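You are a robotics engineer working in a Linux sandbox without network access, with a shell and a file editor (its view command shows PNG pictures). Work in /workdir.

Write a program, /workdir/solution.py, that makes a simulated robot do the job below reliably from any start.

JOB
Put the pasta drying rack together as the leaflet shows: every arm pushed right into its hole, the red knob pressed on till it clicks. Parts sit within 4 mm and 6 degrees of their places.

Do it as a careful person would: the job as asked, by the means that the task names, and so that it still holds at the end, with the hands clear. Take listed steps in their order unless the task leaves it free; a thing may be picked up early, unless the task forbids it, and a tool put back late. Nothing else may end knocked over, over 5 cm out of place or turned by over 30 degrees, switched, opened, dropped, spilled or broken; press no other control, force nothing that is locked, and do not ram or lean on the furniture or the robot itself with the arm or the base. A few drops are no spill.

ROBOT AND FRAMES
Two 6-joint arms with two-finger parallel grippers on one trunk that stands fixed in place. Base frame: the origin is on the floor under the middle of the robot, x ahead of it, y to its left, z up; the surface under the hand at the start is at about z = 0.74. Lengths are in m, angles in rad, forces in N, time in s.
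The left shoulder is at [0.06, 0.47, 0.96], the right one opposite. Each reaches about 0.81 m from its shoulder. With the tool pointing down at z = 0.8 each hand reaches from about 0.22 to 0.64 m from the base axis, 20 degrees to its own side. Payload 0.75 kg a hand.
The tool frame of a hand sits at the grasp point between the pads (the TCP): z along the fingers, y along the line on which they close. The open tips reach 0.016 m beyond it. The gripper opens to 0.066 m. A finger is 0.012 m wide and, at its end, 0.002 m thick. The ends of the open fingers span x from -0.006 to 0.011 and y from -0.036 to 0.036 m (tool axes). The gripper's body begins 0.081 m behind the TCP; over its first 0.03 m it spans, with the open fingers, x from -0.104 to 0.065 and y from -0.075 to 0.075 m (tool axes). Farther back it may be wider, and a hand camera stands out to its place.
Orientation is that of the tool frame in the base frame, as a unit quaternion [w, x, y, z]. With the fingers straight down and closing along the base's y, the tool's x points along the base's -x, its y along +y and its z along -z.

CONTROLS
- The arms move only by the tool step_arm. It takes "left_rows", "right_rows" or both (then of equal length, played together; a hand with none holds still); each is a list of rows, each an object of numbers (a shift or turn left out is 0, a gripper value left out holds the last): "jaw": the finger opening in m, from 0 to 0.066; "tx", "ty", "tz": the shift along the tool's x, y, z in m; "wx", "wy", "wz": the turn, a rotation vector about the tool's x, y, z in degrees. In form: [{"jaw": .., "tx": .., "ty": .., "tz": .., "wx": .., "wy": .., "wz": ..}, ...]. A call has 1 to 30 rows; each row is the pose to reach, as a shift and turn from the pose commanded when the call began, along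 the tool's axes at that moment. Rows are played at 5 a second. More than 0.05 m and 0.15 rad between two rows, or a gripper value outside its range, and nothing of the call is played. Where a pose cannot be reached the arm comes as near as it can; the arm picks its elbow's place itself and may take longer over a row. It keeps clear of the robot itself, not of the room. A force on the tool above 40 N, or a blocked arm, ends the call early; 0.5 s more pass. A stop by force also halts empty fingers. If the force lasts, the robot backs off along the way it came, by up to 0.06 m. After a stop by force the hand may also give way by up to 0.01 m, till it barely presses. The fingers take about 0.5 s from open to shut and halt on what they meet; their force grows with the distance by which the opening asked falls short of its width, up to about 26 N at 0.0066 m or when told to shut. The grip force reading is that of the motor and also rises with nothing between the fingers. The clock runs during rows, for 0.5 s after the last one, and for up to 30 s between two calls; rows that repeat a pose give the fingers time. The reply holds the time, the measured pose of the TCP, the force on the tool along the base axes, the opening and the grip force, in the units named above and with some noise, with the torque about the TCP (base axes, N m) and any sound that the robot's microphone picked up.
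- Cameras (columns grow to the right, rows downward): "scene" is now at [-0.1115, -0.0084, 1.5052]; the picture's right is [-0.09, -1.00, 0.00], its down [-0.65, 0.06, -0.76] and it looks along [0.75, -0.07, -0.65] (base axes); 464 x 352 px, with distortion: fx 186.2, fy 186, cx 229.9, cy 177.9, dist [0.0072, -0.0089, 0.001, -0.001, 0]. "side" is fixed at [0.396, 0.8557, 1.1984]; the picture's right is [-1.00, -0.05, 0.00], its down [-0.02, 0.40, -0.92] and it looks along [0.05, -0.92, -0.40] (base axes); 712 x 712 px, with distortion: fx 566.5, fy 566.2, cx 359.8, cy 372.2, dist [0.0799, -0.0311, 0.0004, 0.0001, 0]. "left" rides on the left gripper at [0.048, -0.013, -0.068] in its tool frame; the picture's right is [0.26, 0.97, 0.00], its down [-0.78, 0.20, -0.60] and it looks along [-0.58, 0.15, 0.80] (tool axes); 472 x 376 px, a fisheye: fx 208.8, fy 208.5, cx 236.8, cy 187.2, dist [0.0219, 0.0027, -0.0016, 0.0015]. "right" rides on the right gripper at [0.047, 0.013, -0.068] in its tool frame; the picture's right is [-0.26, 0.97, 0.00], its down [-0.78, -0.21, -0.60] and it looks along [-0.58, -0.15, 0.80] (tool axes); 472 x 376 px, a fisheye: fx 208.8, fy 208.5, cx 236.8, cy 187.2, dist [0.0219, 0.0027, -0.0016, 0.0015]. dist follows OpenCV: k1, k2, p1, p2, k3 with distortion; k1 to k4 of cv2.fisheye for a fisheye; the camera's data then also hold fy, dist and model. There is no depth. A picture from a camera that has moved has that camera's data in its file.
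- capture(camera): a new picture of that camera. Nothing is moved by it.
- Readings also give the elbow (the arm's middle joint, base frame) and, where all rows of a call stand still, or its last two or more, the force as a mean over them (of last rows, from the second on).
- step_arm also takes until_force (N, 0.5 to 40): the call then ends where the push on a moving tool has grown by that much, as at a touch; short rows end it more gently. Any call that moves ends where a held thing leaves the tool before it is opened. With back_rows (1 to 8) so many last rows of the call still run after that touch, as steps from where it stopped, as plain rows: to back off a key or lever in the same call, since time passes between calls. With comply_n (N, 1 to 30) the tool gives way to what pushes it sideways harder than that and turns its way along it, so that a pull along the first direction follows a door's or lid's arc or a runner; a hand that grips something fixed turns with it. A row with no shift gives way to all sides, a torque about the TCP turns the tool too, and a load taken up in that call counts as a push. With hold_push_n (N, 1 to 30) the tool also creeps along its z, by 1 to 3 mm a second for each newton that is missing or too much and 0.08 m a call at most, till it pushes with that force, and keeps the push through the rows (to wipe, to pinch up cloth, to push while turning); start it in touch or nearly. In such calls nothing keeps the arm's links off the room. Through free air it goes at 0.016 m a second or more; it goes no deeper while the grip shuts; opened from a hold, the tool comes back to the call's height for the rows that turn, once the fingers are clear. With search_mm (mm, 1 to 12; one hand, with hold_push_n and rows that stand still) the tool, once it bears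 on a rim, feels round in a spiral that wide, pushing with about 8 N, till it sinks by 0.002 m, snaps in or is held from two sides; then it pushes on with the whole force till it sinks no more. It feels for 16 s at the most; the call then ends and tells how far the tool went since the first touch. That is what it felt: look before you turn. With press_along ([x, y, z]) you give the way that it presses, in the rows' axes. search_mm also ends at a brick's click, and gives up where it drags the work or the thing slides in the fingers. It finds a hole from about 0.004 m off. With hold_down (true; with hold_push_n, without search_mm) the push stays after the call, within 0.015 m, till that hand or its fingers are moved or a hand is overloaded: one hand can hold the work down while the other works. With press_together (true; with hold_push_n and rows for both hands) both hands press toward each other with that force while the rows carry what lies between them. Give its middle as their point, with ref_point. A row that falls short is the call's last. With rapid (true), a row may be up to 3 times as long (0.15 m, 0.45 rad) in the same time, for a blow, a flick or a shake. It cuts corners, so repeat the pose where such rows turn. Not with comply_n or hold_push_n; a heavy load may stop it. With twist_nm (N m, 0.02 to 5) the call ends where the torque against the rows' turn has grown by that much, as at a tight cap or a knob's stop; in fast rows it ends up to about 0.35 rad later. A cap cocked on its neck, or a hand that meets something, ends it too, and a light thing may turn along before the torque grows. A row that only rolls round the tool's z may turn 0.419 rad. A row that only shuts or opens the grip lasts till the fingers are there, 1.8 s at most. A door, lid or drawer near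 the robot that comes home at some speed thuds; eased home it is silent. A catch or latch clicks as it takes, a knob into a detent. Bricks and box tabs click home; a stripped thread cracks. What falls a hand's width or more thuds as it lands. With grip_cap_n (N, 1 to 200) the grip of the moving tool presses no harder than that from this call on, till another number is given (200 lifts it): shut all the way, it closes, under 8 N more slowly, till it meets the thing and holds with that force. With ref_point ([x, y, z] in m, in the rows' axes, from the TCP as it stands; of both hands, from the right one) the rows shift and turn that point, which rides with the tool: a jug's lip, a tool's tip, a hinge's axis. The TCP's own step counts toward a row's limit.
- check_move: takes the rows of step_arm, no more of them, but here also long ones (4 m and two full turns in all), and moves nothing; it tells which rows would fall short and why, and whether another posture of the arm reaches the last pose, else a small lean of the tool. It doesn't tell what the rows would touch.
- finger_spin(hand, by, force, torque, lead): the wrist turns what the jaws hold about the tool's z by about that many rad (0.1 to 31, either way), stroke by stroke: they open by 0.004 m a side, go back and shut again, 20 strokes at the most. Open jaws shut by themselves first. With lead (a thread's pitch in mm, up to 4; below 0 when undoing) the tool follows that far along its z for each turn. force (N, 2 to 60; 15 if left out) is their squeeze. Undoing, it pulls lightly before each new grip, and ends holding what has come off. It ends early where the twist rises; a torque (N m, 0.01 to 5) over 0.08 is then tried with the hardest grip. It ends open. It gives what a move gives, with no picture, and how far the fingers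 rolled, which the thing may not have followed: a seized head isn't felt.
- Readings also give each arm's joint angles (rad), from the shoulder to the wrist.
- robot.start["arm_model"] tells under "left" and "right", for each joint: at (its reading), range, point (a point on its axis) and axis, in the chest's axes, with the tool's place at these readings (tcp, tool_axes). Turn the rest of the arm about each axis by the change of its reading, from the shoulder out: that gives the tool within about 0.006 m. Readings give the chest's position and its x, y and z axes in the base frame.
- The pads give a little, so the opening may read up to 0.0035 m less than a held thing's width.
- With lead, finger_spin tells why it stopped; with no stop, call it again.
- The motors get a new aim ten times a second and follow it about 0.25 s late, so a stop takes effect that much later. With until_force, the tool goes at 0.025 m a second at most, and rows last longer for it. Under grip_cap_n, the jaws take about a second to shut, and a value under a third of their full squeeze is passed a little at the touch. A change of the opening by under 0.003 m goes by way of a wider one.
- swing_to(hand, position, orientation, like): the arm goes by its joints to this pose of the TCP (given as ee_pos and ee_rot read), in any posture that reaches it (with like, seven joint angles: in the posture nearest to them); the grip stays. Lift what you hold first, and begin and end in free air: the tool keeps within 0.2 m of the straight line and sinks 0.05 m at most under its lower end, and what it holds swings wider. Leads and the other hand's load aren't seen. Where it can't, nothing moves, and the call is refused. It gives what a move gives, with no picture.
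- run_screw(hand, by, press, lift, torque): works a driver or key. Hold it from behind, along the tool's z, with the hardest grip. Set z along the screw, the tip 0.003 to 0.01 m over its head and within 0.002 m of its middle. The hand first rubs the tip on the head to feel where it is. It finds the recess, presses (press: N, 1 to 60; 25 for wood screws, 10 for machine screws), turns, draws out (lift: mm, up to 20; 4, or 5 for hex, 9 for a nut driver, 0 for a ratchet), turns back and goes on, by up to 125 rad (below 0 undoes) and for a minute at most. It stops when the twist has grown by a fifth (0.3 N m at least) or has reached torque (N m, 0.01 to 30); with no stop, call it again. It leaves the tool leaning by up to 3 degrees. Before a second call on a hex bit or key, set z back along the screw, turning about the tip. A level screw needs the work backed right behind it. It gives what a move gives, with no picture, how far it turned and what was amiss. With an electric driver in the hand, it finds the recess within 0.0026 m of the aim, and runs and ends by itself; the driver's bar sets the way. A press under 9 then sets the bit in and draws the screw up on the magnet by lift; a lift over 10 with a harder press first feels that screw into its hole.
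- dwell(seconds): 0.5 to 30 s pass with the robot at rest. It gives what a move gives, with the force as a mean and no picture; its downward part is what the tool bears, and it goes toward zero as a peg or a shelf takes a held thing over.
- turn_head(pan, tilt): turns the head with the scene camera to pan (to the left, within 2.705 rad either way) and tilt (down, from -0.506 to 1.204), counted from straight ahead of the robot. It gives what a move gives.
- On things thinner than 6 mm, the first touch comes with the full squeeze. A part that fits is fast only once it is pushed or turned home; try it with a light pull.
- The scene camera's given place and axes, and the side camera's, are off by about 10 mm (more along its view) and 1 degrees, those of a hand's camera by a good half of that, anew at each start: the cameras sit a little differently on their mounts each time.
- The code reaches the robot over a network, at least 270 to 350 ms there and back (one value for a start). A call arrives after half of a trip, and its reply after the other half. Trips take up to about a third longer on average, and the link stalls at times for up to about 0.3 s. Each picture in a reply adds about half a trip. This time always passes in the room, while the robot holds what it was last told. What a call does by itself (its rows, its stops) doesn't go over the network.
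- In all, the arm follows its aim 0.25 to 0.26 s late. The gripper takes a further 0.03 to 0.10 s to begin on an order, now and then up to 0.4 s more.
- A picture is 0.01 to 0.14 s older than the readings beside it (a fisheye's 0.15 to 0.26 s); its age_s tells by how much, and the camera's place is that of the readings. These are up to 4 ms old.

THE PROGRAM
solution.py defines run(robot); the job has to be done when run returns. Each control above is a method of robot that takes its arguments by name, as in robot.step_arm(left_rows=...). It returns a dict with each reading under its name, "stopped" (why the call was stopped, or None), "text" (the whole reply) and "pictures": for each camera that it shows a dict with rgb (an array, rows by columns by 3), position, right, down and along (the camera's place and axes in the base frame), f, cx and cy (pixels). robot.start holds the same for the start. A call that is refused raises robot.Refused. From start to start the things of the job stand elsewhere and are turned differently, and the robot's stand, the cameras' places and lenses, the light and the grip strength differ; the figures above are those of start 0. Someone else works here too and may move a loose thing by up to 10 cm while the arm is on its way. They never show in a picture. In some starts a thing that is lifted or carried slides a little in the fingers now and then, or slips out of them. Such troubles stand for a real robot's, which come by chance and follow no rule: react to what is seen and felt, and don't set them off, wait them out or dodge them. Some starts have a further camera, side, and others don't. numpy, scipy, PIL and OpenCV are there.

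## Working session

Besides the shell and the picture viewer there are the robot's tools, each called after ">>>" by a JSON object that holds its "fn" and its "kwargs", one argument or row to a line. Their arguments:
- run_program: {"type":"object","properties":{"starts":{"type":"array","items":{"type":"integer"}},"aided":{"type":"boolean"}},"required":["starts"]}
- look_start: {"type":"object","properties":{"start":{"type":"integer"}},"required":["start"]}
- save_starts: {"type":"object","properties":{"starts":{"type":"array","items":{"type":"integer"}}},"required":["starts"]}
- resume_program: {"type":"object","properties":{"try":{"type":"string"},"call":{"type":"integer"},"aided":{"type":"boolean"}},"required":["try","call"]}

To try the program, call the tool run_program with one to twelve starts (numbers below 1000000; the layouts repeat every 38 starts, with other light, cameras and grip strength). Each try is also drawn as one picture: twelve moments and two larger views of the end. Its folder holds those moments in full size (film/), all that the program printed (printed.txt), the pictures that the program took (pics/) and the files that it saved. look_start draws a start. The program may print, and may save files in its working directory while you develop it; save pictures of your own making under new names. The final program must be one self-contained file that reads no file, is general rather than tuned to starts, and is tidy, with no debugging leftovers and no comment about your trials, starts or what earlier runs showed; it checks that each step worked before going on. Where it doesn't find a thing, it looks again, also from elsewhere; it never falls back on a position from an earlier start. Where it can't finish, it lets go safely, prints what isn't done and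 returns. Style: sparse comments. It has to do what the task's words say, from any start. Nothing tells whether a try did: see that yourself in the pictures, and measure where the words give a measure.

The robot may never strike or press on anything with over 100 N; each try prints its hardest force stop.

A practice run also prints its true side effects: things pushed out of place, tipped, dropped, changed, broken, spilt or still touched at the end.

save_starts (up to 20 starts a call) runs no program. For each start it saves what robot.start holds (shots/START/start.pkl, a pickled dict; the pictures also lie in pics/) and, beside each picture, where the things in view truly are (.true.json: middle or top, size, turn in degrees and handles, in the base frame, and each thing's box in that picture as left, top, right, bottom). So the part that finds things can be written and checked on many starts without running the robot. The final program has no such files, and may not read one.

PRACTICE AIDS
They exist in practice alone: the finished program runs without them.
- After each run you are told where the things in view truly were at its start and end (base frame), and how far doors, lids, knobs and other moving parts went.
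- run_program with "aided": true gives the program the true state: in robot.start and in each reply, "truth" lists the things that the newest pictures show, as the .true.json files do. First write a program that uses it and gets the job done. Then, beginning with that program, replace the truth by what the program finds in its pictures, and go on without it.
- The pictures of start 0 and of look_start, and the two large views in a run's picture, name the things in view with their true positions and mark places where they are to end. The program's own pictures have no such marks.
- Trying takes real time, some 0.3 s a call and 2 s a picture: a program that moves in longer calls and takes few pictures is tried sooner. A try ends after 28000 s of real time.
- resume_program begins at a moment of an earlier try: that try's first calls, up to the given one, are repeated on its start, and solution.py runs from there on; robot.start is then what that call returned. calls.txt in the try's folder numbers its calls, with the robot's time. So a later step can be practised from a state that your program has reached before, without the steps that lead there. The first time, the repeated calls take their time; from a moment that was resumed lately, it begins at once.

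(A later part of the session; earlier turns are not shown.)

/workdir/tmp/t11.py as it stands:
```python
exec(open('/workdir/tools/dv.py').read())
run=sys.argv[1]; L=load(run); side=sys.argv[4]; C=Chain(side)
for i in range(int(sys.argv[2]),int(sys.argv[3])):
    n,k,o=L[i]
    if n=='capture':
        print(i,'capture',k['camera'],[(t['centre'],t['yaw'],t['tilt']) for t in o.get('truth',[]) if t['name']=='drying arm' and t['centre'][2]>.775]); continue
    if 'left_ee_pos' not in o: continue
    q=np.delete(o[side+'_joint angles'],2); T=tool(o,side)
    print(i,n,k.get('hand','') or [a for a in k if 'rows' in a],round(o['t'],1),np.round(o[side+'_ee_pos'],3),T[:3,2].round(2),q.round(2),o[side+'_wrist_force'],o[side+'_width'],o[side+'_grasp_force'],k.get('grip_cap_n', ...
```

>>> {"fn": "run_program", "kwargs": {
  "starts": [288,289,291,293,294,295,296,297,298,299,300,301],
  "aided": true
}}

```text
start 288: the program ran to its end; ended at 1113 s after 764 calls; force stops 0; side effects: none; picture: runs/059_start288/film.png
truly, at the start (base frame, m): rack foot middle [0.502, -0.023, 0.753], turned -55.0 degrees; rack post middle [0.492, 0.182, 0.862], turned 127.0 degrees; drying arm middle [0.33, 0.321, 0.77], turned -87.0 degrees; drying arm middle [0.351, -0.27, 0.77], turned -90.0 degrees; drying arm middle [0.378, 0.324, 0.77], turned -87.0 degrees; drying arm middle [0.399, -0.27, 0.77], turned -90.0 degrees; drying arm middle [0.426, 0.326, 0.77], turned -87.0 degrees; drying arm middle [0.447, -0.27, 0.77], turned -90.0 degrees; drying arm middle [0.474, 0.328, 0.77], turned -87.0 degrees; drying arm middle [0.495, -0.27, 0.77], turned -90.0 degrees; top knob middle [0.617, -0.266, 0.773], turned 28.0 degrees; drying board middle [0.475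, -0.27, 0.754], turned -90.0 degrees; drying board middle [0.456, 0.327, 0.756], turned -87.0 degrees
truly, at the end (base frame, m): rack foot middle [0.46, 0.001, 0.753], turned -164.0 degrees; rack post middle [0.46, 0.001, 0.867], turned 16.0 degrees; drying arm middle [0.477, -0.064, 0.881], turned -76.0 degrees; drying arm middle [0.402, 0.032, 0.865], turned -28.0 degrees; drying arm middle [0.397, -0.017, 0.914], turned -164.0 degrees; drying arm middle [0.491, 0.059, 0.898], turned -118.0 degrees; drying arm middle [0.443, 0.065, 0.947], turned 105.0 degrees; drying arm middle [0.429, -0.057, 0.964], turned 61.0 degrees; drying arm middle [0.524, 0.018, 0.848], turned -165.0 degrees; drying arm middle [0.518, -0.032, 0.931], turned -29.0 degrees; top knob middle [0.46, 0.001, 1.0], turned 13.0 degrees; drying board middle [0.456, 0.327, 0.756], turned -87.0 degrees; drying board middle [0.476, -0.27, 0.754], turned -90.0 degrees
The rack is put together.

start 289: the program ran to its end; ended at 1104 s after 731 calls; force stops 0; side effects: none; picture: runs/059_start289/film.png
truly, at the start (base frame, m): rack foot middle [0.415, -0.066, 0.753], turned 38.0 degrees; rack post middle [0.656, -0.019, 0.862], turned -149.0 degrees; drying arm middle [0.312, 0.21, 0.77], turned -85.0 degrees; drying arm middle [0.372, -0.378, 0.77], turned -85.0 degrees; drying arm middle [0.359, 0.215, 0.77], turned -85.0 degrees; drying arm middle [0.42, -0.374, 0.77], turned -85.0 degrees; drying arm middle [0.407, 0.219, 0.77], turned -85.0 degrees; drying arm middle [0.467, -0.37, 0.77], turned -85.0 degrees; drying arm middle [0.455, 0.224, 0.77], turned -85.0 degrees; drying arm middle [0.515, -0.366, 0.77], turned -85.0 degrees; top knob middle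 [0.59, -0.293, 0.773], turned -101.0 degrees; drying board middle [0.437, 0.222, 0.756], turned -85.0 degrees; drying board middle [0.495, -0.367, 0.754], turned -85.0 degrees
truly, at the end (base frame, m): rack foot middle [0.454, -0.003, 0.753], turned 48.0 degrees; rack post middle [0.454, -0.003, 0.867], turned -131.0 degrees; drying arm middle [0.521, 0.001, 0.865], turned 4.0 degrees; drying arm middle [0.411, -0.054, 0.848], turned -130.0 degrees; drying arm middle [0.388, -0.005, 0.931], turned -178.0 degrees; drying arm middle [0.405, 0.042, 0.881], turned 137.0 degrees; drying arm middle [0.449, 0.063, 0.964], turned 95.0 degrees; drying arm middle [0.505, -0.047, 0.947], turned 139.0 degrees; drying arm middle [0.456, -0.069, 0.898], turned -88.0 degrees; drying arm middle [0.498, 0.047, 0.914], turned -131.0 degrees; top knob middle [0.454, -0.003, 1.0], turned -126.0 degrees; drying board middle [0.495, -0.367, 0.754], turned -85.0 degrees
The rack is put together.

start 291: the program ran to its end; ended at 1027 s after 730 calls; force stops 0; side effects: none; picture: runs/059_start291/film.png
truly, at the start (base frame, m): rack foot middle [0.589, 0.064, 0.753], turned -166.0 degrees; rack post middle [0.309, 0.078, 0.862], turned 120.0 degrees; drying arm middle [0.358, 0.276, 0.77], turned -88.0 degrees; drying arm middle [0.338, -0.298, 0.77], turned -96.0 degrees; drying arm middle [0.406, 0.278, 0.77], turned -88.0 degrees; drying arm middle [0.386, -0.302, 0.77], turned -96.0 degrees; drying arm middle [0.454, 0.279, 0.77], turned -88.0 degrees; drying arm middle [0.434, -0.307, 0.77], turned -96.0 degrees; drying arm middle [0.502, 0.281, 0.77], turned -88.0 degrees; drying arm middle [0.481, -0.312, 0.77], turned -96.0 degrees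; top knob middle [0.707, -0.278, 0.758], turned -84.0 degrees; drying board middle [0.484, 0.281, 0.756], turned -88.0 degrees; drying board middle [0.461, -0.31, 0.754], turned -96.0 degrees
truly, at the end (base frame, m): rack foot middle [0.457, -0.001, 0.753], turned 105.0 degrees; rack post middle [0.457, -0.001, 0.867], turned 15.0 degrees; drying arm middle [0.521, 0.015, 0.848], turned 14.0 degrees; drying arm middle [0.488, 0.057, 0.898], turned -118.0 degrees; drying arm middle [0.473, -0.066, 0.881], turned -76.0 degrees; drying arm middle [0.514, -0.034, 0.931], turned 150.0 degrees; drying arm middle [0.393, -0.017, 0.914], turned -166.0 degrees; drying arm middle [0.399, 0.031, 0.865], turned -29.0 degrees; drying arm middle [0.441, 0.063, 0.947], turned -76.0 degrees; drying arm middle [0.426, -0.06, 0.964], turned 62.0 degrees; top knob middle [0.457, -0.001, 1.0], turned 126.0 degrees; drying board middle [0.465, -0.309, 0.754], turned -96.0 degrees; drying board middle [0.484, 0.281, 0.756], turned -88.0 degrees
The rack is put together.

start 293: the program ran to its end; ended at 983 s after 694 calls; force stops 0; side effects: none; picture: runs/059_start293/film.png
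truly, at the start (base frame, m): rack foot middle [0.479, 0.056, 0.753], turned -96.0 degrees; rack post middle [0.661, 0.163, 0.862], turned 87.0 degrees; drying arm middle [0.312, 0.261, 0.77], turned -82.0 degrees; drying arm middle [0.327, -0.294, 0.77], turned -97.0 degrees; drying arm middle [0.36, 0.267, 0.77], turned -82.0 degrees; drying arm middle [0.374, -0.3, 0.77], turned -97.0 degrees; drying arm middle [0.407, 0.274, 0.77], turned -82.0 degrees; drying arm middle [0.422, -0.306, 0.77], turned -97.0 degrees; drying arm middle [0.455, 0.28, 0.77], turned -82.0 degrees; drying arm middle [0.47, -0.312, 0.77], turned -97.0 degrees; top knob middle [0.595, -0.385, 0.773], turned 179.0 degrees; drying board middle [0.437, 0.278, 0.756], turned -82.0 degrees; drying board middle [0.45, -0.309, 0.754], turned -97.0 degrees
truly, at the end (base frame, m): rack foot middle [0.461, 0.0, 0.753], turned -164.0 degrees; rack post middle [0.461, 0.0, 0.867], turned 16.0 degrees; drying arm middle [0.525, 0.017, 0.848], turned 14.0 degrees; drying arm middle [0.402, 0.031, 0.865], turned -28.0 degrees; drying arm middle [0.444, 0.064, 0.947], turned 105.0 degrees; drying arm middle [0.492, 0.059, 0.898], turned -118.0 degrees; drying arm middle [0.396, -0.017, 0.914], turned -165.0 degrees; drying arm middle [0.518, -0.034, 0.931], turned 149.0 degrees; drying arm middle [0.477, -0.065, 0.881], turned 104.0 degrees; drying arm middle [0.429, -0.058, 0.964], turned 61.0 degrees; top knob middle [0.461, 0.0, 1.0], turned -77.0 degrees; drying board middle [0.452, -0.31, 0.754], turned -97.0 degrees; drying board middle [0.437, 0.278, 0.756], turned -82.0 degrees
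The rack is put together.

start 294: the program ran to its end; ended at 1160 s after 765 calls; force stops 0; side effects: none; picture: runs/059_start294/film.png
truly, at the start (base frame, m): rack foot middle [0.53, -0.039, 0.753], turned 92.0 degrees; rack post middle [0.456, 0.124, 0.862], turned -46.0 degrees; drying arm middle [0.28, 0.271, 0.77], turned -89.0 degrees; drying arm middle [0.301, -0.32, 0.77], turned -90.0 degrees; drying arm middle [0.328, 0.272, 0.77], turned -89.0 degrees; drying arm middle [0.349, -0.32, 0.77], turned -90.0 degrees; drying arm middle [0.376, 0.272, 0.77], turned -89.0 degrees; drying arm middle [0.397, -0.32, 0.77], turned -90.0 degrees; drying arm middle [0.424, 0.273, 0.77], turned -89.0 degrees; drying arm middle [0.445, -0.32, 0.77], turned -90.0 degrees; top knob middle [0.555, -0.375, 0.773], turned 158.0 degrees; drying board middle [0.407, 0.273, 0.756], turned -89.0 degrees; drying board middle [0.425, -0.32, 0.754], turned -90.0 degrees
truly, at the end (base frame, m): rack foot middle [0.471, -0.016, 0.753], turned 60.0 degrees; rack post middle [0.471, -0.016, 0.867], turned -120.0 degrees; drying arm middle [0.535, 0.002, 0.865], turned 15.0 degrees; drying arm middle [0.439, -0.074, 0.848], turned 61.0 degrees; drying arm middle [0.489, -0.079, 0.898], turned -75.0 degrees; drying arm middle [0.412, 0.016, 0.881], turned -28.0 degrees; drying arm middle [0.407, -0.033, 0.931], turned -165.0 degrees; drying arm middle [0.505, 0.041, 0.914], turned -121.0 degrees; drying arm middle [0.455, 0.049, 0.964], turned 103.0 degrees; drying arm middle [0.528, -0.049, 0.947], turned 150.0 degrees; top knob middle [0.471, -0.016, 1.0], turned 112.0 degrees; drying board middle [0.425, -0.32, 0.754], turned -90.0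 degrees; drying board middle [0.406, 0.273, 0.756], turned -89.0 degrees
The rack is put together.

start 295: the program ran to its end; ended at 1333 s after 891 calls; force stops 0; side effects: none; picture: runs/059_start295/film.png
truly, at the start (base frame, m): rack foot middle [0.399, -0.036, 0.753], turned 67.0 degrees; rack post middle [0.273, 0.133, 0.862], turned -137.0 degrees; drying arm middle [0.308, 0.274, 0.77], turned -89.0 degrees; drying arm middle [0.301, -0.32, 0.77], turned -90.0 degrees; drying arm middle [0.356, 0.275, 0.77], turned -89.0 degrees; drying arm middle [0.349, -0.32, 0.77], turned -90.0 degrees; drying arm middle [0.404, 0.276, 0.77], turned -89.0 degrees; drying arm middle [0.397, -0.32, 0.77], turned -90.0 degrees; drying arm middle [0.452, 0.277, 0.77], turned -89.0 degrees; drying arm middle [0.445, -0.32, 0.77], turned -90.0 degrees; top knob middle [0.554, -0.26, 0.773], turned -56.0 degrees; drying board middle [0.434, 0.277, 0.756], turned -89.0 degrees; drying board middle [0.425, -0.32, 0.754], turned -90.0 degrees
truly, at the end (base frame, m): rack foot middle [0.462, 0.001, 0.753], turned 60.0 degrees; rack post middle [0.462, 0.001, 0.867], turned -120.0 degrees; drying arm middle [0.527, 0.017, 0.865], turned 14.0 degrees; drying arm middle [0.404, 0.032, 0.881], turned -28.0 degrees; drying arm middle [0.481, -0.063, 0.898], turned -74.0 degrees; drying arm middle [0.494, 0.059, 0.914], turned -118.0 degrees; drying arm middle [0.398, -0.016, 0.93], turned -165.0 degrees; drying arm middle [0.431, -0.058, 0.848], turned 62.0 degrees; drying arm middle [0.446, 0.065, 0.964], turned 104.0 degrees; drying arm middle [0.52, -0.032, 0.947], turned 150.0 degrees; top knob middle [0.462, 0.001, 1.0], turned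 58.0 degrees; drying board middle [0.429, -0.324, 0.754], turned -90.0 degrees; drying board middle [0.433, 0.277, 0.756], turned -89.0 degrees
The rack is put together.

start 296: the program ran to its end; ended at 1004 s after 675 calls; force stops 0; side effects: none; picture: runs/059_start296/film.png
truly, at the start (base frame, m): rack foot middle [0.433, 0.023, 0.753], turned -39.0 degrees; rack post middle [0.514, 0.197, 0.862], turned 94.0 degrees; drying arm middle [0.349, 0.33, 0.77], turned -90.0 degrees; drying arm middle [0.375, -0.248, 0.77], turned -97.0 degrees; drying arm middle [0.397, 0.33, 0.77], turned -90.0 degrees; drying arm middle [0.423, -0.253, 0.77], turned -97.0 degrees; drying arm middle [0.445, 0.33, 0.77], turned -90.0 degrees; drying arm middle [0.471, -0.259, 0.77], turned -97.0 degrees; drying arm middle [0.493, 0.33, 0.77], turned -90.0 degrees; drying arm middle [0.518, -0.264, 0.77], turned -97.0 degrees; top knob middle [0.623, -0.289, 0.773], turned 30.0 degrees; drying board middle [0.475, 0.33, 0.756], turned -90.0 degrees; drying board middle [0.499, -0.262, 0.754], turned -97.0 degrees
truly, at the end (base frame, m): rack foot middle [0.469, -0.002, 0.753], turned -166.0 degrees; rack post middle [0.469, -0.002, 0.867], turned 14.0 degrees; drying arm middle [0.535, 0.012, 0.848], turned 12.0 degrees; drying arm middle [0.412, 0.031, 0.865], turned -31.0 degrees; drying arm middle [0.405, -0.018, 0.914], turned -166.0 degrees; drying arm middle [0.503, 0.055, 0.898], turned -121.0 degrees; drying arm middle [0.452, 0.062, 0.947], turned 105.0 degrees; drying arm middle [0.436, -0.06, 0.964], turned -120.0 degrees; drying arm middle [0.485, -0.067, 0.881], turned 104.0 degrees; drying arm middle [0.527, -0.036,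 0.931], turned -30.0 degrees; top knob middle [0.469, -0.002, 1.0], turned 16.0 degrees; drying board middle [0.473, 0.33, 0.756], turned -90.0 degrees
The rack is put together.

start 297: the program ran to its end; ended at 1048 s after 723 calls; force stops 0; side effects: none; picture: runs/059_start297/film.png
truly, at the start (base frame, m): rack foot middle [0.359, 0.084, 0.753], turned 66.0 degrees; rack post middle [0.541, 0.228, 0.862], turned 101.0 degrees; drying arm middle [0.297, 0.365, 0.77], turned -86.0 degrees; drying arm middle [0.277, -0.209, 0.77], turned -93.0 degrees; drying arm middle [0.345, 0.368, 0.77], turned -86.0 degrees; drying arm middle [0.325, -0.212, 0.77], turned -93.0 degrees; drying arm middle [0.392, 0.371, 0.77], turned -86.0 degrees; drying arm middle [0.373, -0.215, 0.77], turned -93.0 degrees; drying arm middle [0.44, 0.374, 0.77], turned -86.0 degrees; drying arm middle [0.421, -0.217, 0.77], turned -93.0 degrees; top knob middle [0.545, -0.197, 0.773], turned -114.0 degrees; drying board middle [0.422, 0.373, 0.756], turned -86.0 degrees; drying board middle [0.401, -0.216, 0.754], turned -93.0 degrees
truly, at the end (base frame, m): rack foot middle [0.468, 0.003, 0.753], turned 16.0 degrees; rack post middle [0.468, 0.003, 0.867], turned 16.0 degrees; drying arm middle [0.404, -0.016, 0.914], turned -163.0 degrees; drying arm middle [0.41, 0.036, 0.865], turned -30.0 degrees; drying arm middle [0.451, 0.067, 0.947], turned 105.0 degrees; drying arm middle [0.436, -0.055, 0.964], turned 61.0 degrees; drying arm middle [0.532, 0.022, 0.848], turned 16.0 degrees; drying arm middle [0.498, 0.062, 0.898], turned 63.0 degrees; drying arm middle [0.485, -0.061, 0.881], turned -75.0 degrees; drying arm middle [0.526, -0.028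, 0.931], turned 152.0 degrees; top knob middle [0.468, 0.003, 1.0], turned -158.0 degrees; drying board middle [0.421, 0.373, 0.756], turned -86.0 degrees; drying board middle [0.402, -0.216, 0.754], turned -93.0 degrees
The rack is put together.

start 298: the program ran to its end; ended at 227 s after 152 calls; force stops 1, the hardest at 40 N; side effects: none; picture: runs/059_start298/film.png
truly, at the start (base frame, m): rack foot middle [0.411, -0.027, 0.753], turned 94.0 degrees; rack post middle [0.446, 0.202, 0.862], turned 54.0 degrees; drying arm middle [0.299, 0.33, 0.77], turned -90.0 degrees; drying arm middle [0.301, -0.27, 0.77], turned -90.0 degrees; drying arm middle [0.347, 0.33, 0.77], turned -90.0 degrees; drying arm middle [0.349, -0.27, 0.77], turned -90.0 degrees; drying arm middle [0.395, 0.33, 0.77], turned -90.0 degrees; drying arm middle [0.397, -0.27, 0.77], turned -90.0 degrees; drying arm middle [0.443, 0.33, 0.77], turned -90.0 degrees; drying arm middle [0.445, -0.27, 0.77], turned -90.0 degrees; top knob middle [0.554, -0.338, 0.773], turned 177.0 degrees; drying board middle [0.425, 0.33, 0.756], turned -90.0 degrees; drying board middle [0.425, -0.27, 0.754], turned -90.0 degrees
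truly, at the end (base frame, m): rack foot middle [0.45, -0.003, 0.753], turned 95.0 degrees; rack post middle [0.881, 0.473, 0.76], turned -162.0 degrees; drying arm middle [0.302, 0.328, 0.77], turned -90.0 degrees; drying arm middle [0.301, -0.27, 0.77], turned -90.0 degrees; drying arm middle [0.349, 0.326, 0.77], turned -90.0 degrees; drying arm middle [0.349, -0.27, 0.77], turned -90.0 degrees; drying arm middle [0.396, 0.328, 0.77], turned -90.0 degrees; drying arm middle [0.397, -0.27, 0.77], turned -90.0 degrees; drying arm middle [0.443, 0.351, 0.772], turned -95.0 degrees; drying arm middle [0.445, -0.27, 0.77], turned -90.0 degrees; top knob middle [0.554, -0.338, 0.773], turned 177.0 degrees; drying board middle [0.426, 0.328, 0.756], turned -90.0 degrees; drying board middle [0.425, -0.27, 0.754], turned -90.0 degrees
Stopped because the post wasn't seen where it should be. Not done: fitting the post, fitting arm 1, fitting arm 2, fitting arm 3, fitting arm 4, fitting arm 5, fitting arm 6, fitting arm 7, fitting arm 8, pressing on the knob.

start 299: the program ran to its end; ended at 1195 s after 787 calls; force stops 0; side effects: none; picture: runs/059_start299/film.png
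truly, at the start (base frame, m): rack foot middle [0.534, -0.106, 0.753], turned -36.0 degrees; rack post middle [0.645, 0.06, 0.862], turned -87.0 degrees; drying arm middle [0.324, 0.2, 0.77], turned -83.0 degrees; drying arm middle [0.341, -0.362, 0.77], turned -90.0 degrees; drying arm middle [0.372, 0.205, 0.77], turned -83.0 degrees; drying arm middle [0.389, -0.361, 0.77], turned -90.0 degrees; drying arm middle [0.419, 0.211, 0.77], turned -83.0 degrees; drying arm middle [0.437, -0.361, 0.77], turned -90.0 degrees; drying arm middle [0.467, 0.217, 0.77], turned -83.0 degrees; drying arm middle [0.485, -0.361, 0.77], turned -90.0 degrees; top knob middle [0.614, -0.296, 0.773], turned -18.0 degrees; drying board middle [0.449, 0.215, 0.756], turned -83.0 degrees; drying board middle [0.465, -0.361, 0.754], turned -90.0 degrees
truly, at the end (base frame, m): rack foot middle [0.466, -0.018, 0.753], turned -29.0 degrees; rack post middle [0.467, -0.018, 0.867], turned -119.0 degrees; drying arm middle [0.532, -0.001, 0.864], turned 14.0 degrees; drying arm middle [0.499, 0.04, 0.914], turned -119.0 degrees; drying arm middle [0.403, -0.035, 0.931], turned 15.0 degrees; drying arm middle [0.526, -0.048, 0.947], turned 153.0 degrees; drying arm middle [0.45, 0.046, 0.964], turned 104.0 degrees; drying arm middle [0.436, -0.077, 0.848], turned 63.0 degrees; drying arm middle [0.486, -0.081, 0.898], turned 106.0 degrees; drying arm middle [0.408, 0.013, 0.881], turned -27.0 degrees; top knob middle [0.467, -0.018, 1.0], turned 55.0 degrees; drying board middle [0.465, -0.361, 0.754], turned -90.0 degrees
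The rack is put together.

start 300: the program ran to its end; ended at 1039 s after 722 calls; force stops 0; side effects: none; picture: runs/059_start300/film.png
truly, at the start (base frame, m): rack foot middle [0.547, 0.029, 0.753], turned 177.0 degrees; rack post middle [0.325, 0.338, 0.862], turned 131.0 degrees; drying arm middle [0.399, 0.28, 0.77], turned -90.0 degrees; drying arm middle [0.397, -0.26, 0.77], turned -111.0 degrees; drying arm middle [0.447, 0.28, 0.77], turned -90.0 degrees; drying arm middle [0.442, -0.277, 0.77], turned -111.0 degrees; drying arm middle [0.495, 0.28, 0.77], turned -90.0 degrees; drying arm middle [0.487, -0.294, 0.77], turned -111.0 degrees; drying arm middle [0.543, 0.28, 0.77], turned -90.0 degrees; drying arm middle [0.531, -0.311, 0.77], turned -111.0 degrees; top knob middle [0.597, -0.406, 0.773], turned 172.0 degrees; drying board middle [0.513, -0.304, 0.754], turned -111.0 degrees; drying board middle [0.525, 0.28, 0.756], turned -90.0 degrees
truly, at the end (base frame, m): rack foot middle [0.472, -0.013, 0.753], turned 106.0 degrees; rack post middle [0.472, -0.013, 0.867], turned 16.0 degrees; drying arm middle [0.535, 0.005, 0.848], turned 16.0 degrees; drying arm middle [0.503, 0.046, 0.898], turned -118.0 degrees; drying arm middle [0.488, -0.077, 0.881], turned -76.0 degrees; drying arm middle [0.53, -0.046, 0.93], turned 150.0 degrees; drying arm middle [0.455, 0.051, 0.947], turned -76.0 degrees; drying arm middle [0.44, -0.071, 0.964], turned -118.0 degrees; drying arm middle [0.408, -0.031, 0.914], turned 16.0 degrees; drying arm middle [0.414, 0.019, 0.865], turned 151.0 degrees; top knob middle [0.472, -0.013, 1.0], turned -84.0 degrees; drying board middle [0.514, -0.305, 0.754], turned -111.0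 degrees
The rack is put together.

start 301: the program ran to its end; ended at 1028 s after 700 calls; force stops 0; side effects: none; picture: runs/059_start301/film.png
truly, at the start (base frame, m): rack foot middle [0.468, -0.082, 0.753], turned -112.0 degrees; rack post middle [0.285, 0.245, 0.862], turned -53.0 degrees; drying arm middle [0.362, 0.211, 0.77], turned -86.0 degrees; drying arm middle [0.376, -0.353, 0.77], turned -92.0 degrees; drying arm middle [0.41, 0.214, 0.77], turned -86.0 degrees; drying arm middle [0.424, -0.355, 0.77], turned -92.0 degrees; drying arm middle [0.458, 0.217, 0.77], turned -86.0 degrees; drying arm middle [0.472, -0.357, 0.77], turned -92.0 degrees; drying arm middle [0.506, 0.22, 0.77], turned -86.0 degrees; drying arm middle [0.52, -0.359, 0.77], turned -92.0 degrees; top knob middle [0.675, -0.311, 0.761], turned 167.0 degrees; drying board middle [0.488, 0.219, 0.756], turned -86.0 degrees
truly, at the end (base frame, m): rack foot middle [0.478, -0.017, 0.753], turned -121.0 degrees; rack post middle [0.478, -0.017, 0.867], turned -120.0 degrees; drying arm middle [0.413, -0.033, 0.93], turned -166.0 degrees; drying arm middle [0.445, -0.075, 0.848], turned 60.0 degrees; drying arm middle [0.462, 0.047, 0.964], turned 104.0 degrees; drying arm middle [0.419, 0.015, 0.881], turned -29.0 degrees; drying arm middle [0.493, -0.081, 0.898], turned -77.0 degrees; drying arm middle [0.511, 0.04, 0.914], turned -121.0 degrees; drying arm middle [0.542, -0.001, 0.865], turned -166.0 degrees; drying arm middle [0.535, -0.051, 0.947], turned -31.0 degrees; top knob middle [0.478, -0.017, 1.0], turned -134.0 degrees; drying board middle [0.501, -0.358, 0.754], turned -92.0 degrees
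The rack is put together.
```

```bash
cd /workdir && cut -c1-200 runs/059_start298/dev.txt | head -120
```

```text
   0 STEP prepare ()
   9 STEP g ()
  11 SURVEY t=14 real=15 foot [ 0.416 -0.036] [([0.411, -0.027, 0.753], 94.0, 0)] {'post': 2, 'arm': 8, 'knob': 1, 'stray arm': 0} {}
  14    see foot 0.90 1 [-8.5 24.5  7.1  3.1  1.8  0.7]
  14     foot [ 0.4168 -0.0274] 1 [([0.411, -0.027, 0.753], 94.0, 0)]
  16    see foot 0.90 2 [-16.1  12.2  -4.4   3.4   2.    0.4]
  16     foot [ 0.4094 -0.0297] 1 [([0.411, -0.027, 0.753], 94.0, 0)]
  18    see foot 0.91 1 [ 4.4 10.6  7.3  3.4  1.6 -0.8]
  18     foot [ 0.4192 -0.0307] 0 [([0.411, -0.027, 0.753], 94.0, 0)]
  20    see foot 0.94 1 [-0.4 15.   8.7  2.   0.7 -0.2]
  20     foot [ 0.4215 -0.0235] 0 [([0.411, -0.027, 0.753], 94.0, 0)]
  22    see foot 0.97 1 [-16.2  10.9   2.4   2.6   1.2   0.8]
  22     foot [ 0.4113 -0.0248] 1 [([0.411, -0.027, 0.753], 94.0, 0)]
  27    see foot 0.84 0 [ 7.3 -3.9 -4.4  0.4 -0.1  3.2]
  27     foot [ 0.418  -0.0308] 4 [([0.411, -0.027, 0.753], 94.0, 0)]
  29    see foot 0.81 1 [-0.6  5.6 -7.8  2.5 -0.4  0.4]
  29     foot [ 0.4162 -0.037 ] 5 [([0.411, -0.027, 0.753], 94.0, 0)]
  32    see foot 0.87 0 [-5.   4.  -2.6  0.1 -0.1 -1.6]
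  32     foot [ 0.4106 -0.0338] 3 [([0.411, -0.027, 0.753], 94.0, 0)]
  35    see foot 0.87 0 [ 6.4 -2.8  3.3 -1.3 -1.1  0.5]
  35     foot [ 0.4129 -0.0319] 4 [([0.411, -0.027, 0.753], 94.0, 0)]
  37    see foot 0.91 0 [ 4.8  1.8 -1.2  0.1 -0.5  0.7]
  37     foot [ 0.4153 -0.0304] 4 [([0.411, -0.027, 0.753], 94.0, 0)]
  39   misfit max 2.0 rms 0.58
  39   errors [array([-0.9, -0.3, -0.1,  1.9,  0.2, -2.7]), array([-0.5, -0.2,  0.4, -2.3,  1.2, -2. ])] [-0.0025  0.0032  0.    ]
  39 STEP draw_foot ()
  40 SURVEY t=57 real=72 foot [ 0.412 -0.032] [([0.411, -0.027, 0.753], 94.0, 0)] {'post': 2, 'arm': 8, 'knob': 1, 'stray arm': 0} {}
  40   place [0.46 0.  ] [ 0.412 -0.032]
  44    see foot 0.71 0 [ 2.9  2.1  1.7 -0.3  0.   2.4]
  44     foot [ 0.4149 -0.0294] 2 [([0.411, -0.027, 0.753], 94.0, 0)]
  51 STEP set_post ()
  55 MOVED rack foot [ 0.411 -0.027  0.753] [ 0.45  -0.003  0.753] 0
  55 SURVEY t=83 real=95 foot [ 0.452 -0.008] [([0.45, -0.003, 0.753], 95.0, 0)] {'post': 2, 'arm': 8, 'knob': 1, 'stray arm': 0} {}
  58    see post 0.88 1 [12.6 15.3 -4.8  0.  -0.5 -0.1]
  61    see post 0.80 0 [-0.6  0.2  2.3  0.   0.4  0. ]
  62    see post 0.74 0 [-0.2  0.6  2.4 -0.2  0.5  0.5]
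  67   gripped left post 0.0385 [-0.2  0.   0.  -0.3  0.2  0. ]
  69 MOVED rack post [0.446 0.202 0.862] [0.45  0.303 0.822] 56
  69    wider held post 0.17 0.58 -12.5 13.5 [ -97.3 -104.4   22.5  -34.3   31.2   -0.8] [ 23.1  22.4 -21.2   4.3  -4.6   1.2]
  69    see held post 0.58 11 [ -97.3 -104.4   22.5  -34.3   31.2   -0.8]
  69 TROUBLE Unseen("the held post wasn't seen where it should be") [('set_post', 1741), ('fetch_any', 1605), ('fetch', 1597), ('felt', 1086), ('locate', 2045), ('locate', 1065)]
  73 MOVED rack post [0.45  0.303 0.822] [0.881 0.473 0.76 ] 90
  73 SURVEY t=114 real=127 foot [ 0.452 -0.012] [([0.45, -0.003, 0.753], 95.0, 0)] {'post': 1, 'arm': 8, 'knob': 1, 'stray arm': 0} {}
  73   STRAYS [] [('post', [0.881, 0.473, 0.76], -162.0), (' arm', [0.442, 0.353, 0.772], -95.0)]
  73 TROUBLE Trouble('the post is out of reach') [('set_post', 1741), ('fetch_any', 1604)]
  76 SURVEY t=118 real=132 foot [ 0.452 -0.012] [([0.45, -0.003, 0.753], 95.0, 0)] {'post': 1, 'arm': 8, 'knob': 1, 'stray arm': 0} {}
  76   STRAYS [] [('post', [0.881, 0.473, 0.76], -162.0), (' arm', [0.442, 0.353, 0.772], -95.0)]
  76 TROUBLE Trouble('the post is out of reach') [('set_post', 1741), ('fetch_any', 1604)]
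  79 SURVEY t=122 real=136 foot [ 0.452 -0.012] [([0.45, -0.003, 0.753], 95.0, 0)] {'post': 1, 'arm': 8, 'knob': 1, 'stray arm': 0} {}
  79   STRAYS [] [('post', [0.881, 0.473, 0.76], -162.0), (' arm', [0.442, 0.353, 0.772], -95.0)]
  83   seek post 1
  83 TROUBLE Trouble('the post is out of reach') [('set_post', 1741), ('fetch_any', 1604)]
  87 SURVEY t=132 real=144 foot [ 0.452 -0.008] [([0.45, -0.003, 0.753], 95.0, 0)] {'post': 1, 'arm': 8, 'knob': 1, 'stray arm': 0} {}
  87   STRAYS [] [('post', [0.881, 0.473, 0.76], -162.0), (' arm', [0.442, 0.353, 0.772], -95.0)]
  91   seek post 1
  91 TROUBLE Trouble('the post is out of reach') [('set_post', 1741), ('fetch_any', 1604)]
  95 SURVEY t=143 real=154 foot [ 0.452 -0.012] [([0.45, -0.003, 0.753], 95.0, 0)] {'post': 1, 'arm': 8, 'knob': 1, 'stray arm': 0} {}
  95   STRAYS [] [('post', [0.881, 0.473, 0.76], -162.0), (' arm', [0.442, 0.353, 0.772], -95.0)]
 103   seek post 1
 105    see post 0.64 3 [ 18.8 -11.3  -0.8   0.5  -0.9  -0.7]
 105    see post 0.43 0 [ 0.7  0.3  0.   0.1 -0.3  0.3]
 105 TROUBLE Unseen("the post wasn't seen where it should be") [('set_post', 1741), ('fetch_any', 1605), ('fetch', 1579), ('g', 2026), ('recognise', 1499), ('locate', 2045), ('locate', 1065)]
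 110 SURVEY t=165 real=170 foot [ 0.452 -0.012] [([0.45, -0.003, 0.753], 95.0, 0)] {'post': 1, 'arm': 8, 'knob': 1, 'stray arm': 0} {}
 110   STRAYS [] [('post', [0.881, 0.473, 0.76], -162.0), (' arm', [0.442, 0.353, 0.772], -95.0)]
 117   seek post 1
 119    see post 0.67 3 [ 23.9 -15.8  -0.7   0.3  -2.7  -0.9]
 119    see post 0.47 0 [ 0.1  0.2 -0.   0.1 -0.   1.8]
 122    see post 0.77 3 [  4.7  -1.4 -36.9  -2.8   0.5   0.3]
 126    see post 0.73 2 [  6.5   9.6 -34.8  -0.4  -0.5   0.1]
 126    see post 0.52 0 [0.  0.  0.  0.  0.  0.2]
 129    see post 0.47 0 [-3.2  3.9 -0.8  0.6 -0.2 -0.9]
 131    see post 0.51 4 [ -0.7   4.2 -14.7   0.5   0.1   1. ]
 132 NOTE step_arm ['stopped in row 3 (left hand): the force on the tool passed its limit at 40 N (the readings are from after the stop); the commanded pose is now the measured one']
 133 TROUBLE Trouble('the left arm was stopped: stopped in row 3 (left hand): the force on the tool passed its limit at 40 N (the readings are from after the stop); the commanded pose is now the measu
 140 SURVEY t=208 real=221 foot [ 0.452 -0.008] [([0.45, -0.003, 0.753], 95.0, 0)] {'post': 1, 'arm': 8, 'knob': 1, 'stray arm': 0} {}
 140   STRAYS [] [('post', [0.881, 0.473, 0.76], -162.0), (' arm', [0.443, 0.351, 0.772], -95.0)]
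 147   seek post 1
 149    see post 0.54 12 [ 53.7 -30.6 -36.2  -1.5 -12.6  -1.2]
 149 TROUBLE Unseen("the post wasn't seen where it should be") [('set_post', 1741), ('fetch_any', 1605), ('fetch', 1579), ('g', 2026), ('recognise', 1496), ('locate', 2045), ('locate', 1065)]
 151 STEP stand_clear ()
 152 END real=235 {'step_arm': 37, 'swing_to': 63, 'capture': 49, 'turn_head': 13}
```

View /workdir/runs/059_start298/film.png

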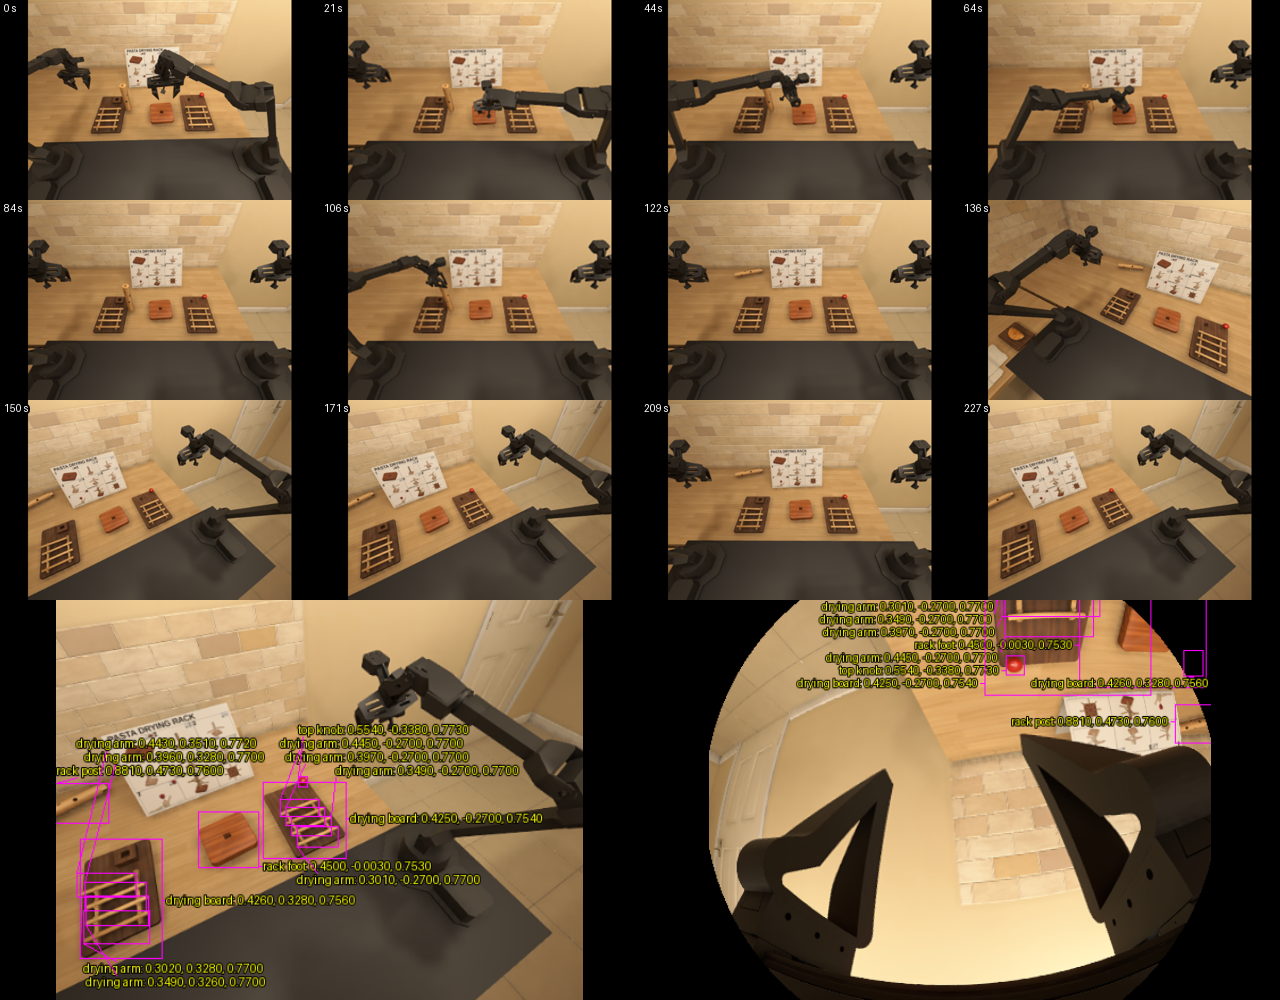

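```bash
cd /workdir && sed -n 60,76p runs/059_start298/calls.txt | cut -c1-260; python3 tmp/t11.py 059_start298 61 72 left 2>&1 | cut -c1-220; ls runs/059_start298/pics | sed -n 1,200p | tr '\n' ' '
```

```text
60 93.7 s swing_to
61 94.2 s capture
62 95.7 s capture
63 97.9 s step_arm
64 98.2 s capture
65 99.7 s step_arm
66 101.1 s step_arm
67 103.1 s step_arm
68 106.2 s step_arm
69 106.5 s capture
70 111.0 s step_arm
71 112.2 s step_arm
72 114.4 s swing_to
73 114.7 s capture
74 116.9 s step_arm
75 118.2 s step_arm
76 118.5 s capture
61 capture left []
62 capture left []
63 step_arm ['left_rows'] 97.9 [0.443 0.209 0.954] [ 0.07 -0.54 -0.84] [ 0.39  0.22  1.76  0.62  0.95 -1.35] [0.2, 1.0, 3.8] 0.0659 0.1  
64 capture left []
65 step_arm ['left_rows'] 99.7 [0.446 0.2   0.941] [ 0.09 -0.54 -0.84] [ 0.42  0.25  1.76  0.63  0.89 -1.35] [0.8, -0.4, 5.3] 0.0659 0.0  
66 step_arm ['left_rows'] 101.1 [0.445 0.199 0.94 ] [ 0.09 -0.54 -0.84] [ 0.42  0.25  1.77  0.63  0.89 -1.35] [-2.3, 0.3, 2.8] 0.0469 0.0 200 
67 step_arm ['left_rows'] 103.1 [0.445 0.199 0.94 ] [ 0.08 -0.54 -0.84] [ 0.42  0.25  1.77  0.63  0.89 -1.35] [-1.3, 1.2, 3.2] 0.0385 26.5 200 
68 step_arm ['left_rows'] 106.2 [0.446 0.2   0.99 ] [ 0.09 -0.54 -0.84] [ 0.42  0.19  1.67  0.57  1.02 -1.24] [2.2, -1.4, -5.6] 0.0272 27.1  
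69 capture left []
70 step_arm ['left_rows'] 111.0 [0.446 0.2   0.992] [ 0.09 -0.54 -0.83] [ 0.42  0.19  1.67  0.57  1.02 -1.24] [0.0, 0.0, -0.1] 0.0424 0.0 200 
71 step_arm ['right_rows'] 112.2 [0.446 0.2   0.992] [ 0.09 -0.54 -0.83] [ 0.42  0.19  1.67  0.57  1.02 -1.24] [0.5, -0.2, -0.5] 0.0424 0.0 200 
000_left.json 000_left.png 000_right.json 000_right.png 000_scene.json 000_scene.png 000_side.json 000_side.png 008_left.json 008_left.png 011_right.json 011_right.png 013_scene.json 013_scene.png 016_right.json 016_right.png 019_right.json 019_right.png 021_right.json 021_right.png 024_right.json 024_right.png 026_right.json 026_right.png 032_left.json 032_left.png 035_left.json 035_left.png 039_left.json 039_left.png 043_left.json 043_left.png 045_left.json 045_left.png 049_scene.json 049_scene.png 054_left.json 054_left.png 068_scene.json 068_scene.png 072_left.json 072_left.png 075_left.json 075_left.png 077_left.json 077_left.png 079_left.json 079_left.png 086_left.json 086_left.png 091_scene.json 091_scene.png 094_scene.json 094_scene.png 097_scene.json 097_scene.png 099_scene.json 099_scene.png 101_scene.json 101_scene.png 105_scene.json 105_scene.png 107_scene.json 107_scene.png 109_scene.json 109_scene.png 113_scene.json 113_scene.png 115_scene.json 115_scene.png 117_scene.json 117_scene.png 120_left.json 120_left.png 123_left.json 123_left.png 129_scene.json 129_scene.png 131_scene.json 131_scene.png 133_scene.json 133_scene.png 135_left.json 135_left.png 138_left.json 138_left.png 142_left.json 142_left.png 146_left.json 146_left.png 150_left.json 150_left.png 152_left.json 152_left.png 162_scene.json 162_scene.png 164_scene.json 164_scene.png 166_scene.json 166_scene.png 168_left.json 168_left.png 171_left.json 171_left.png 
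```

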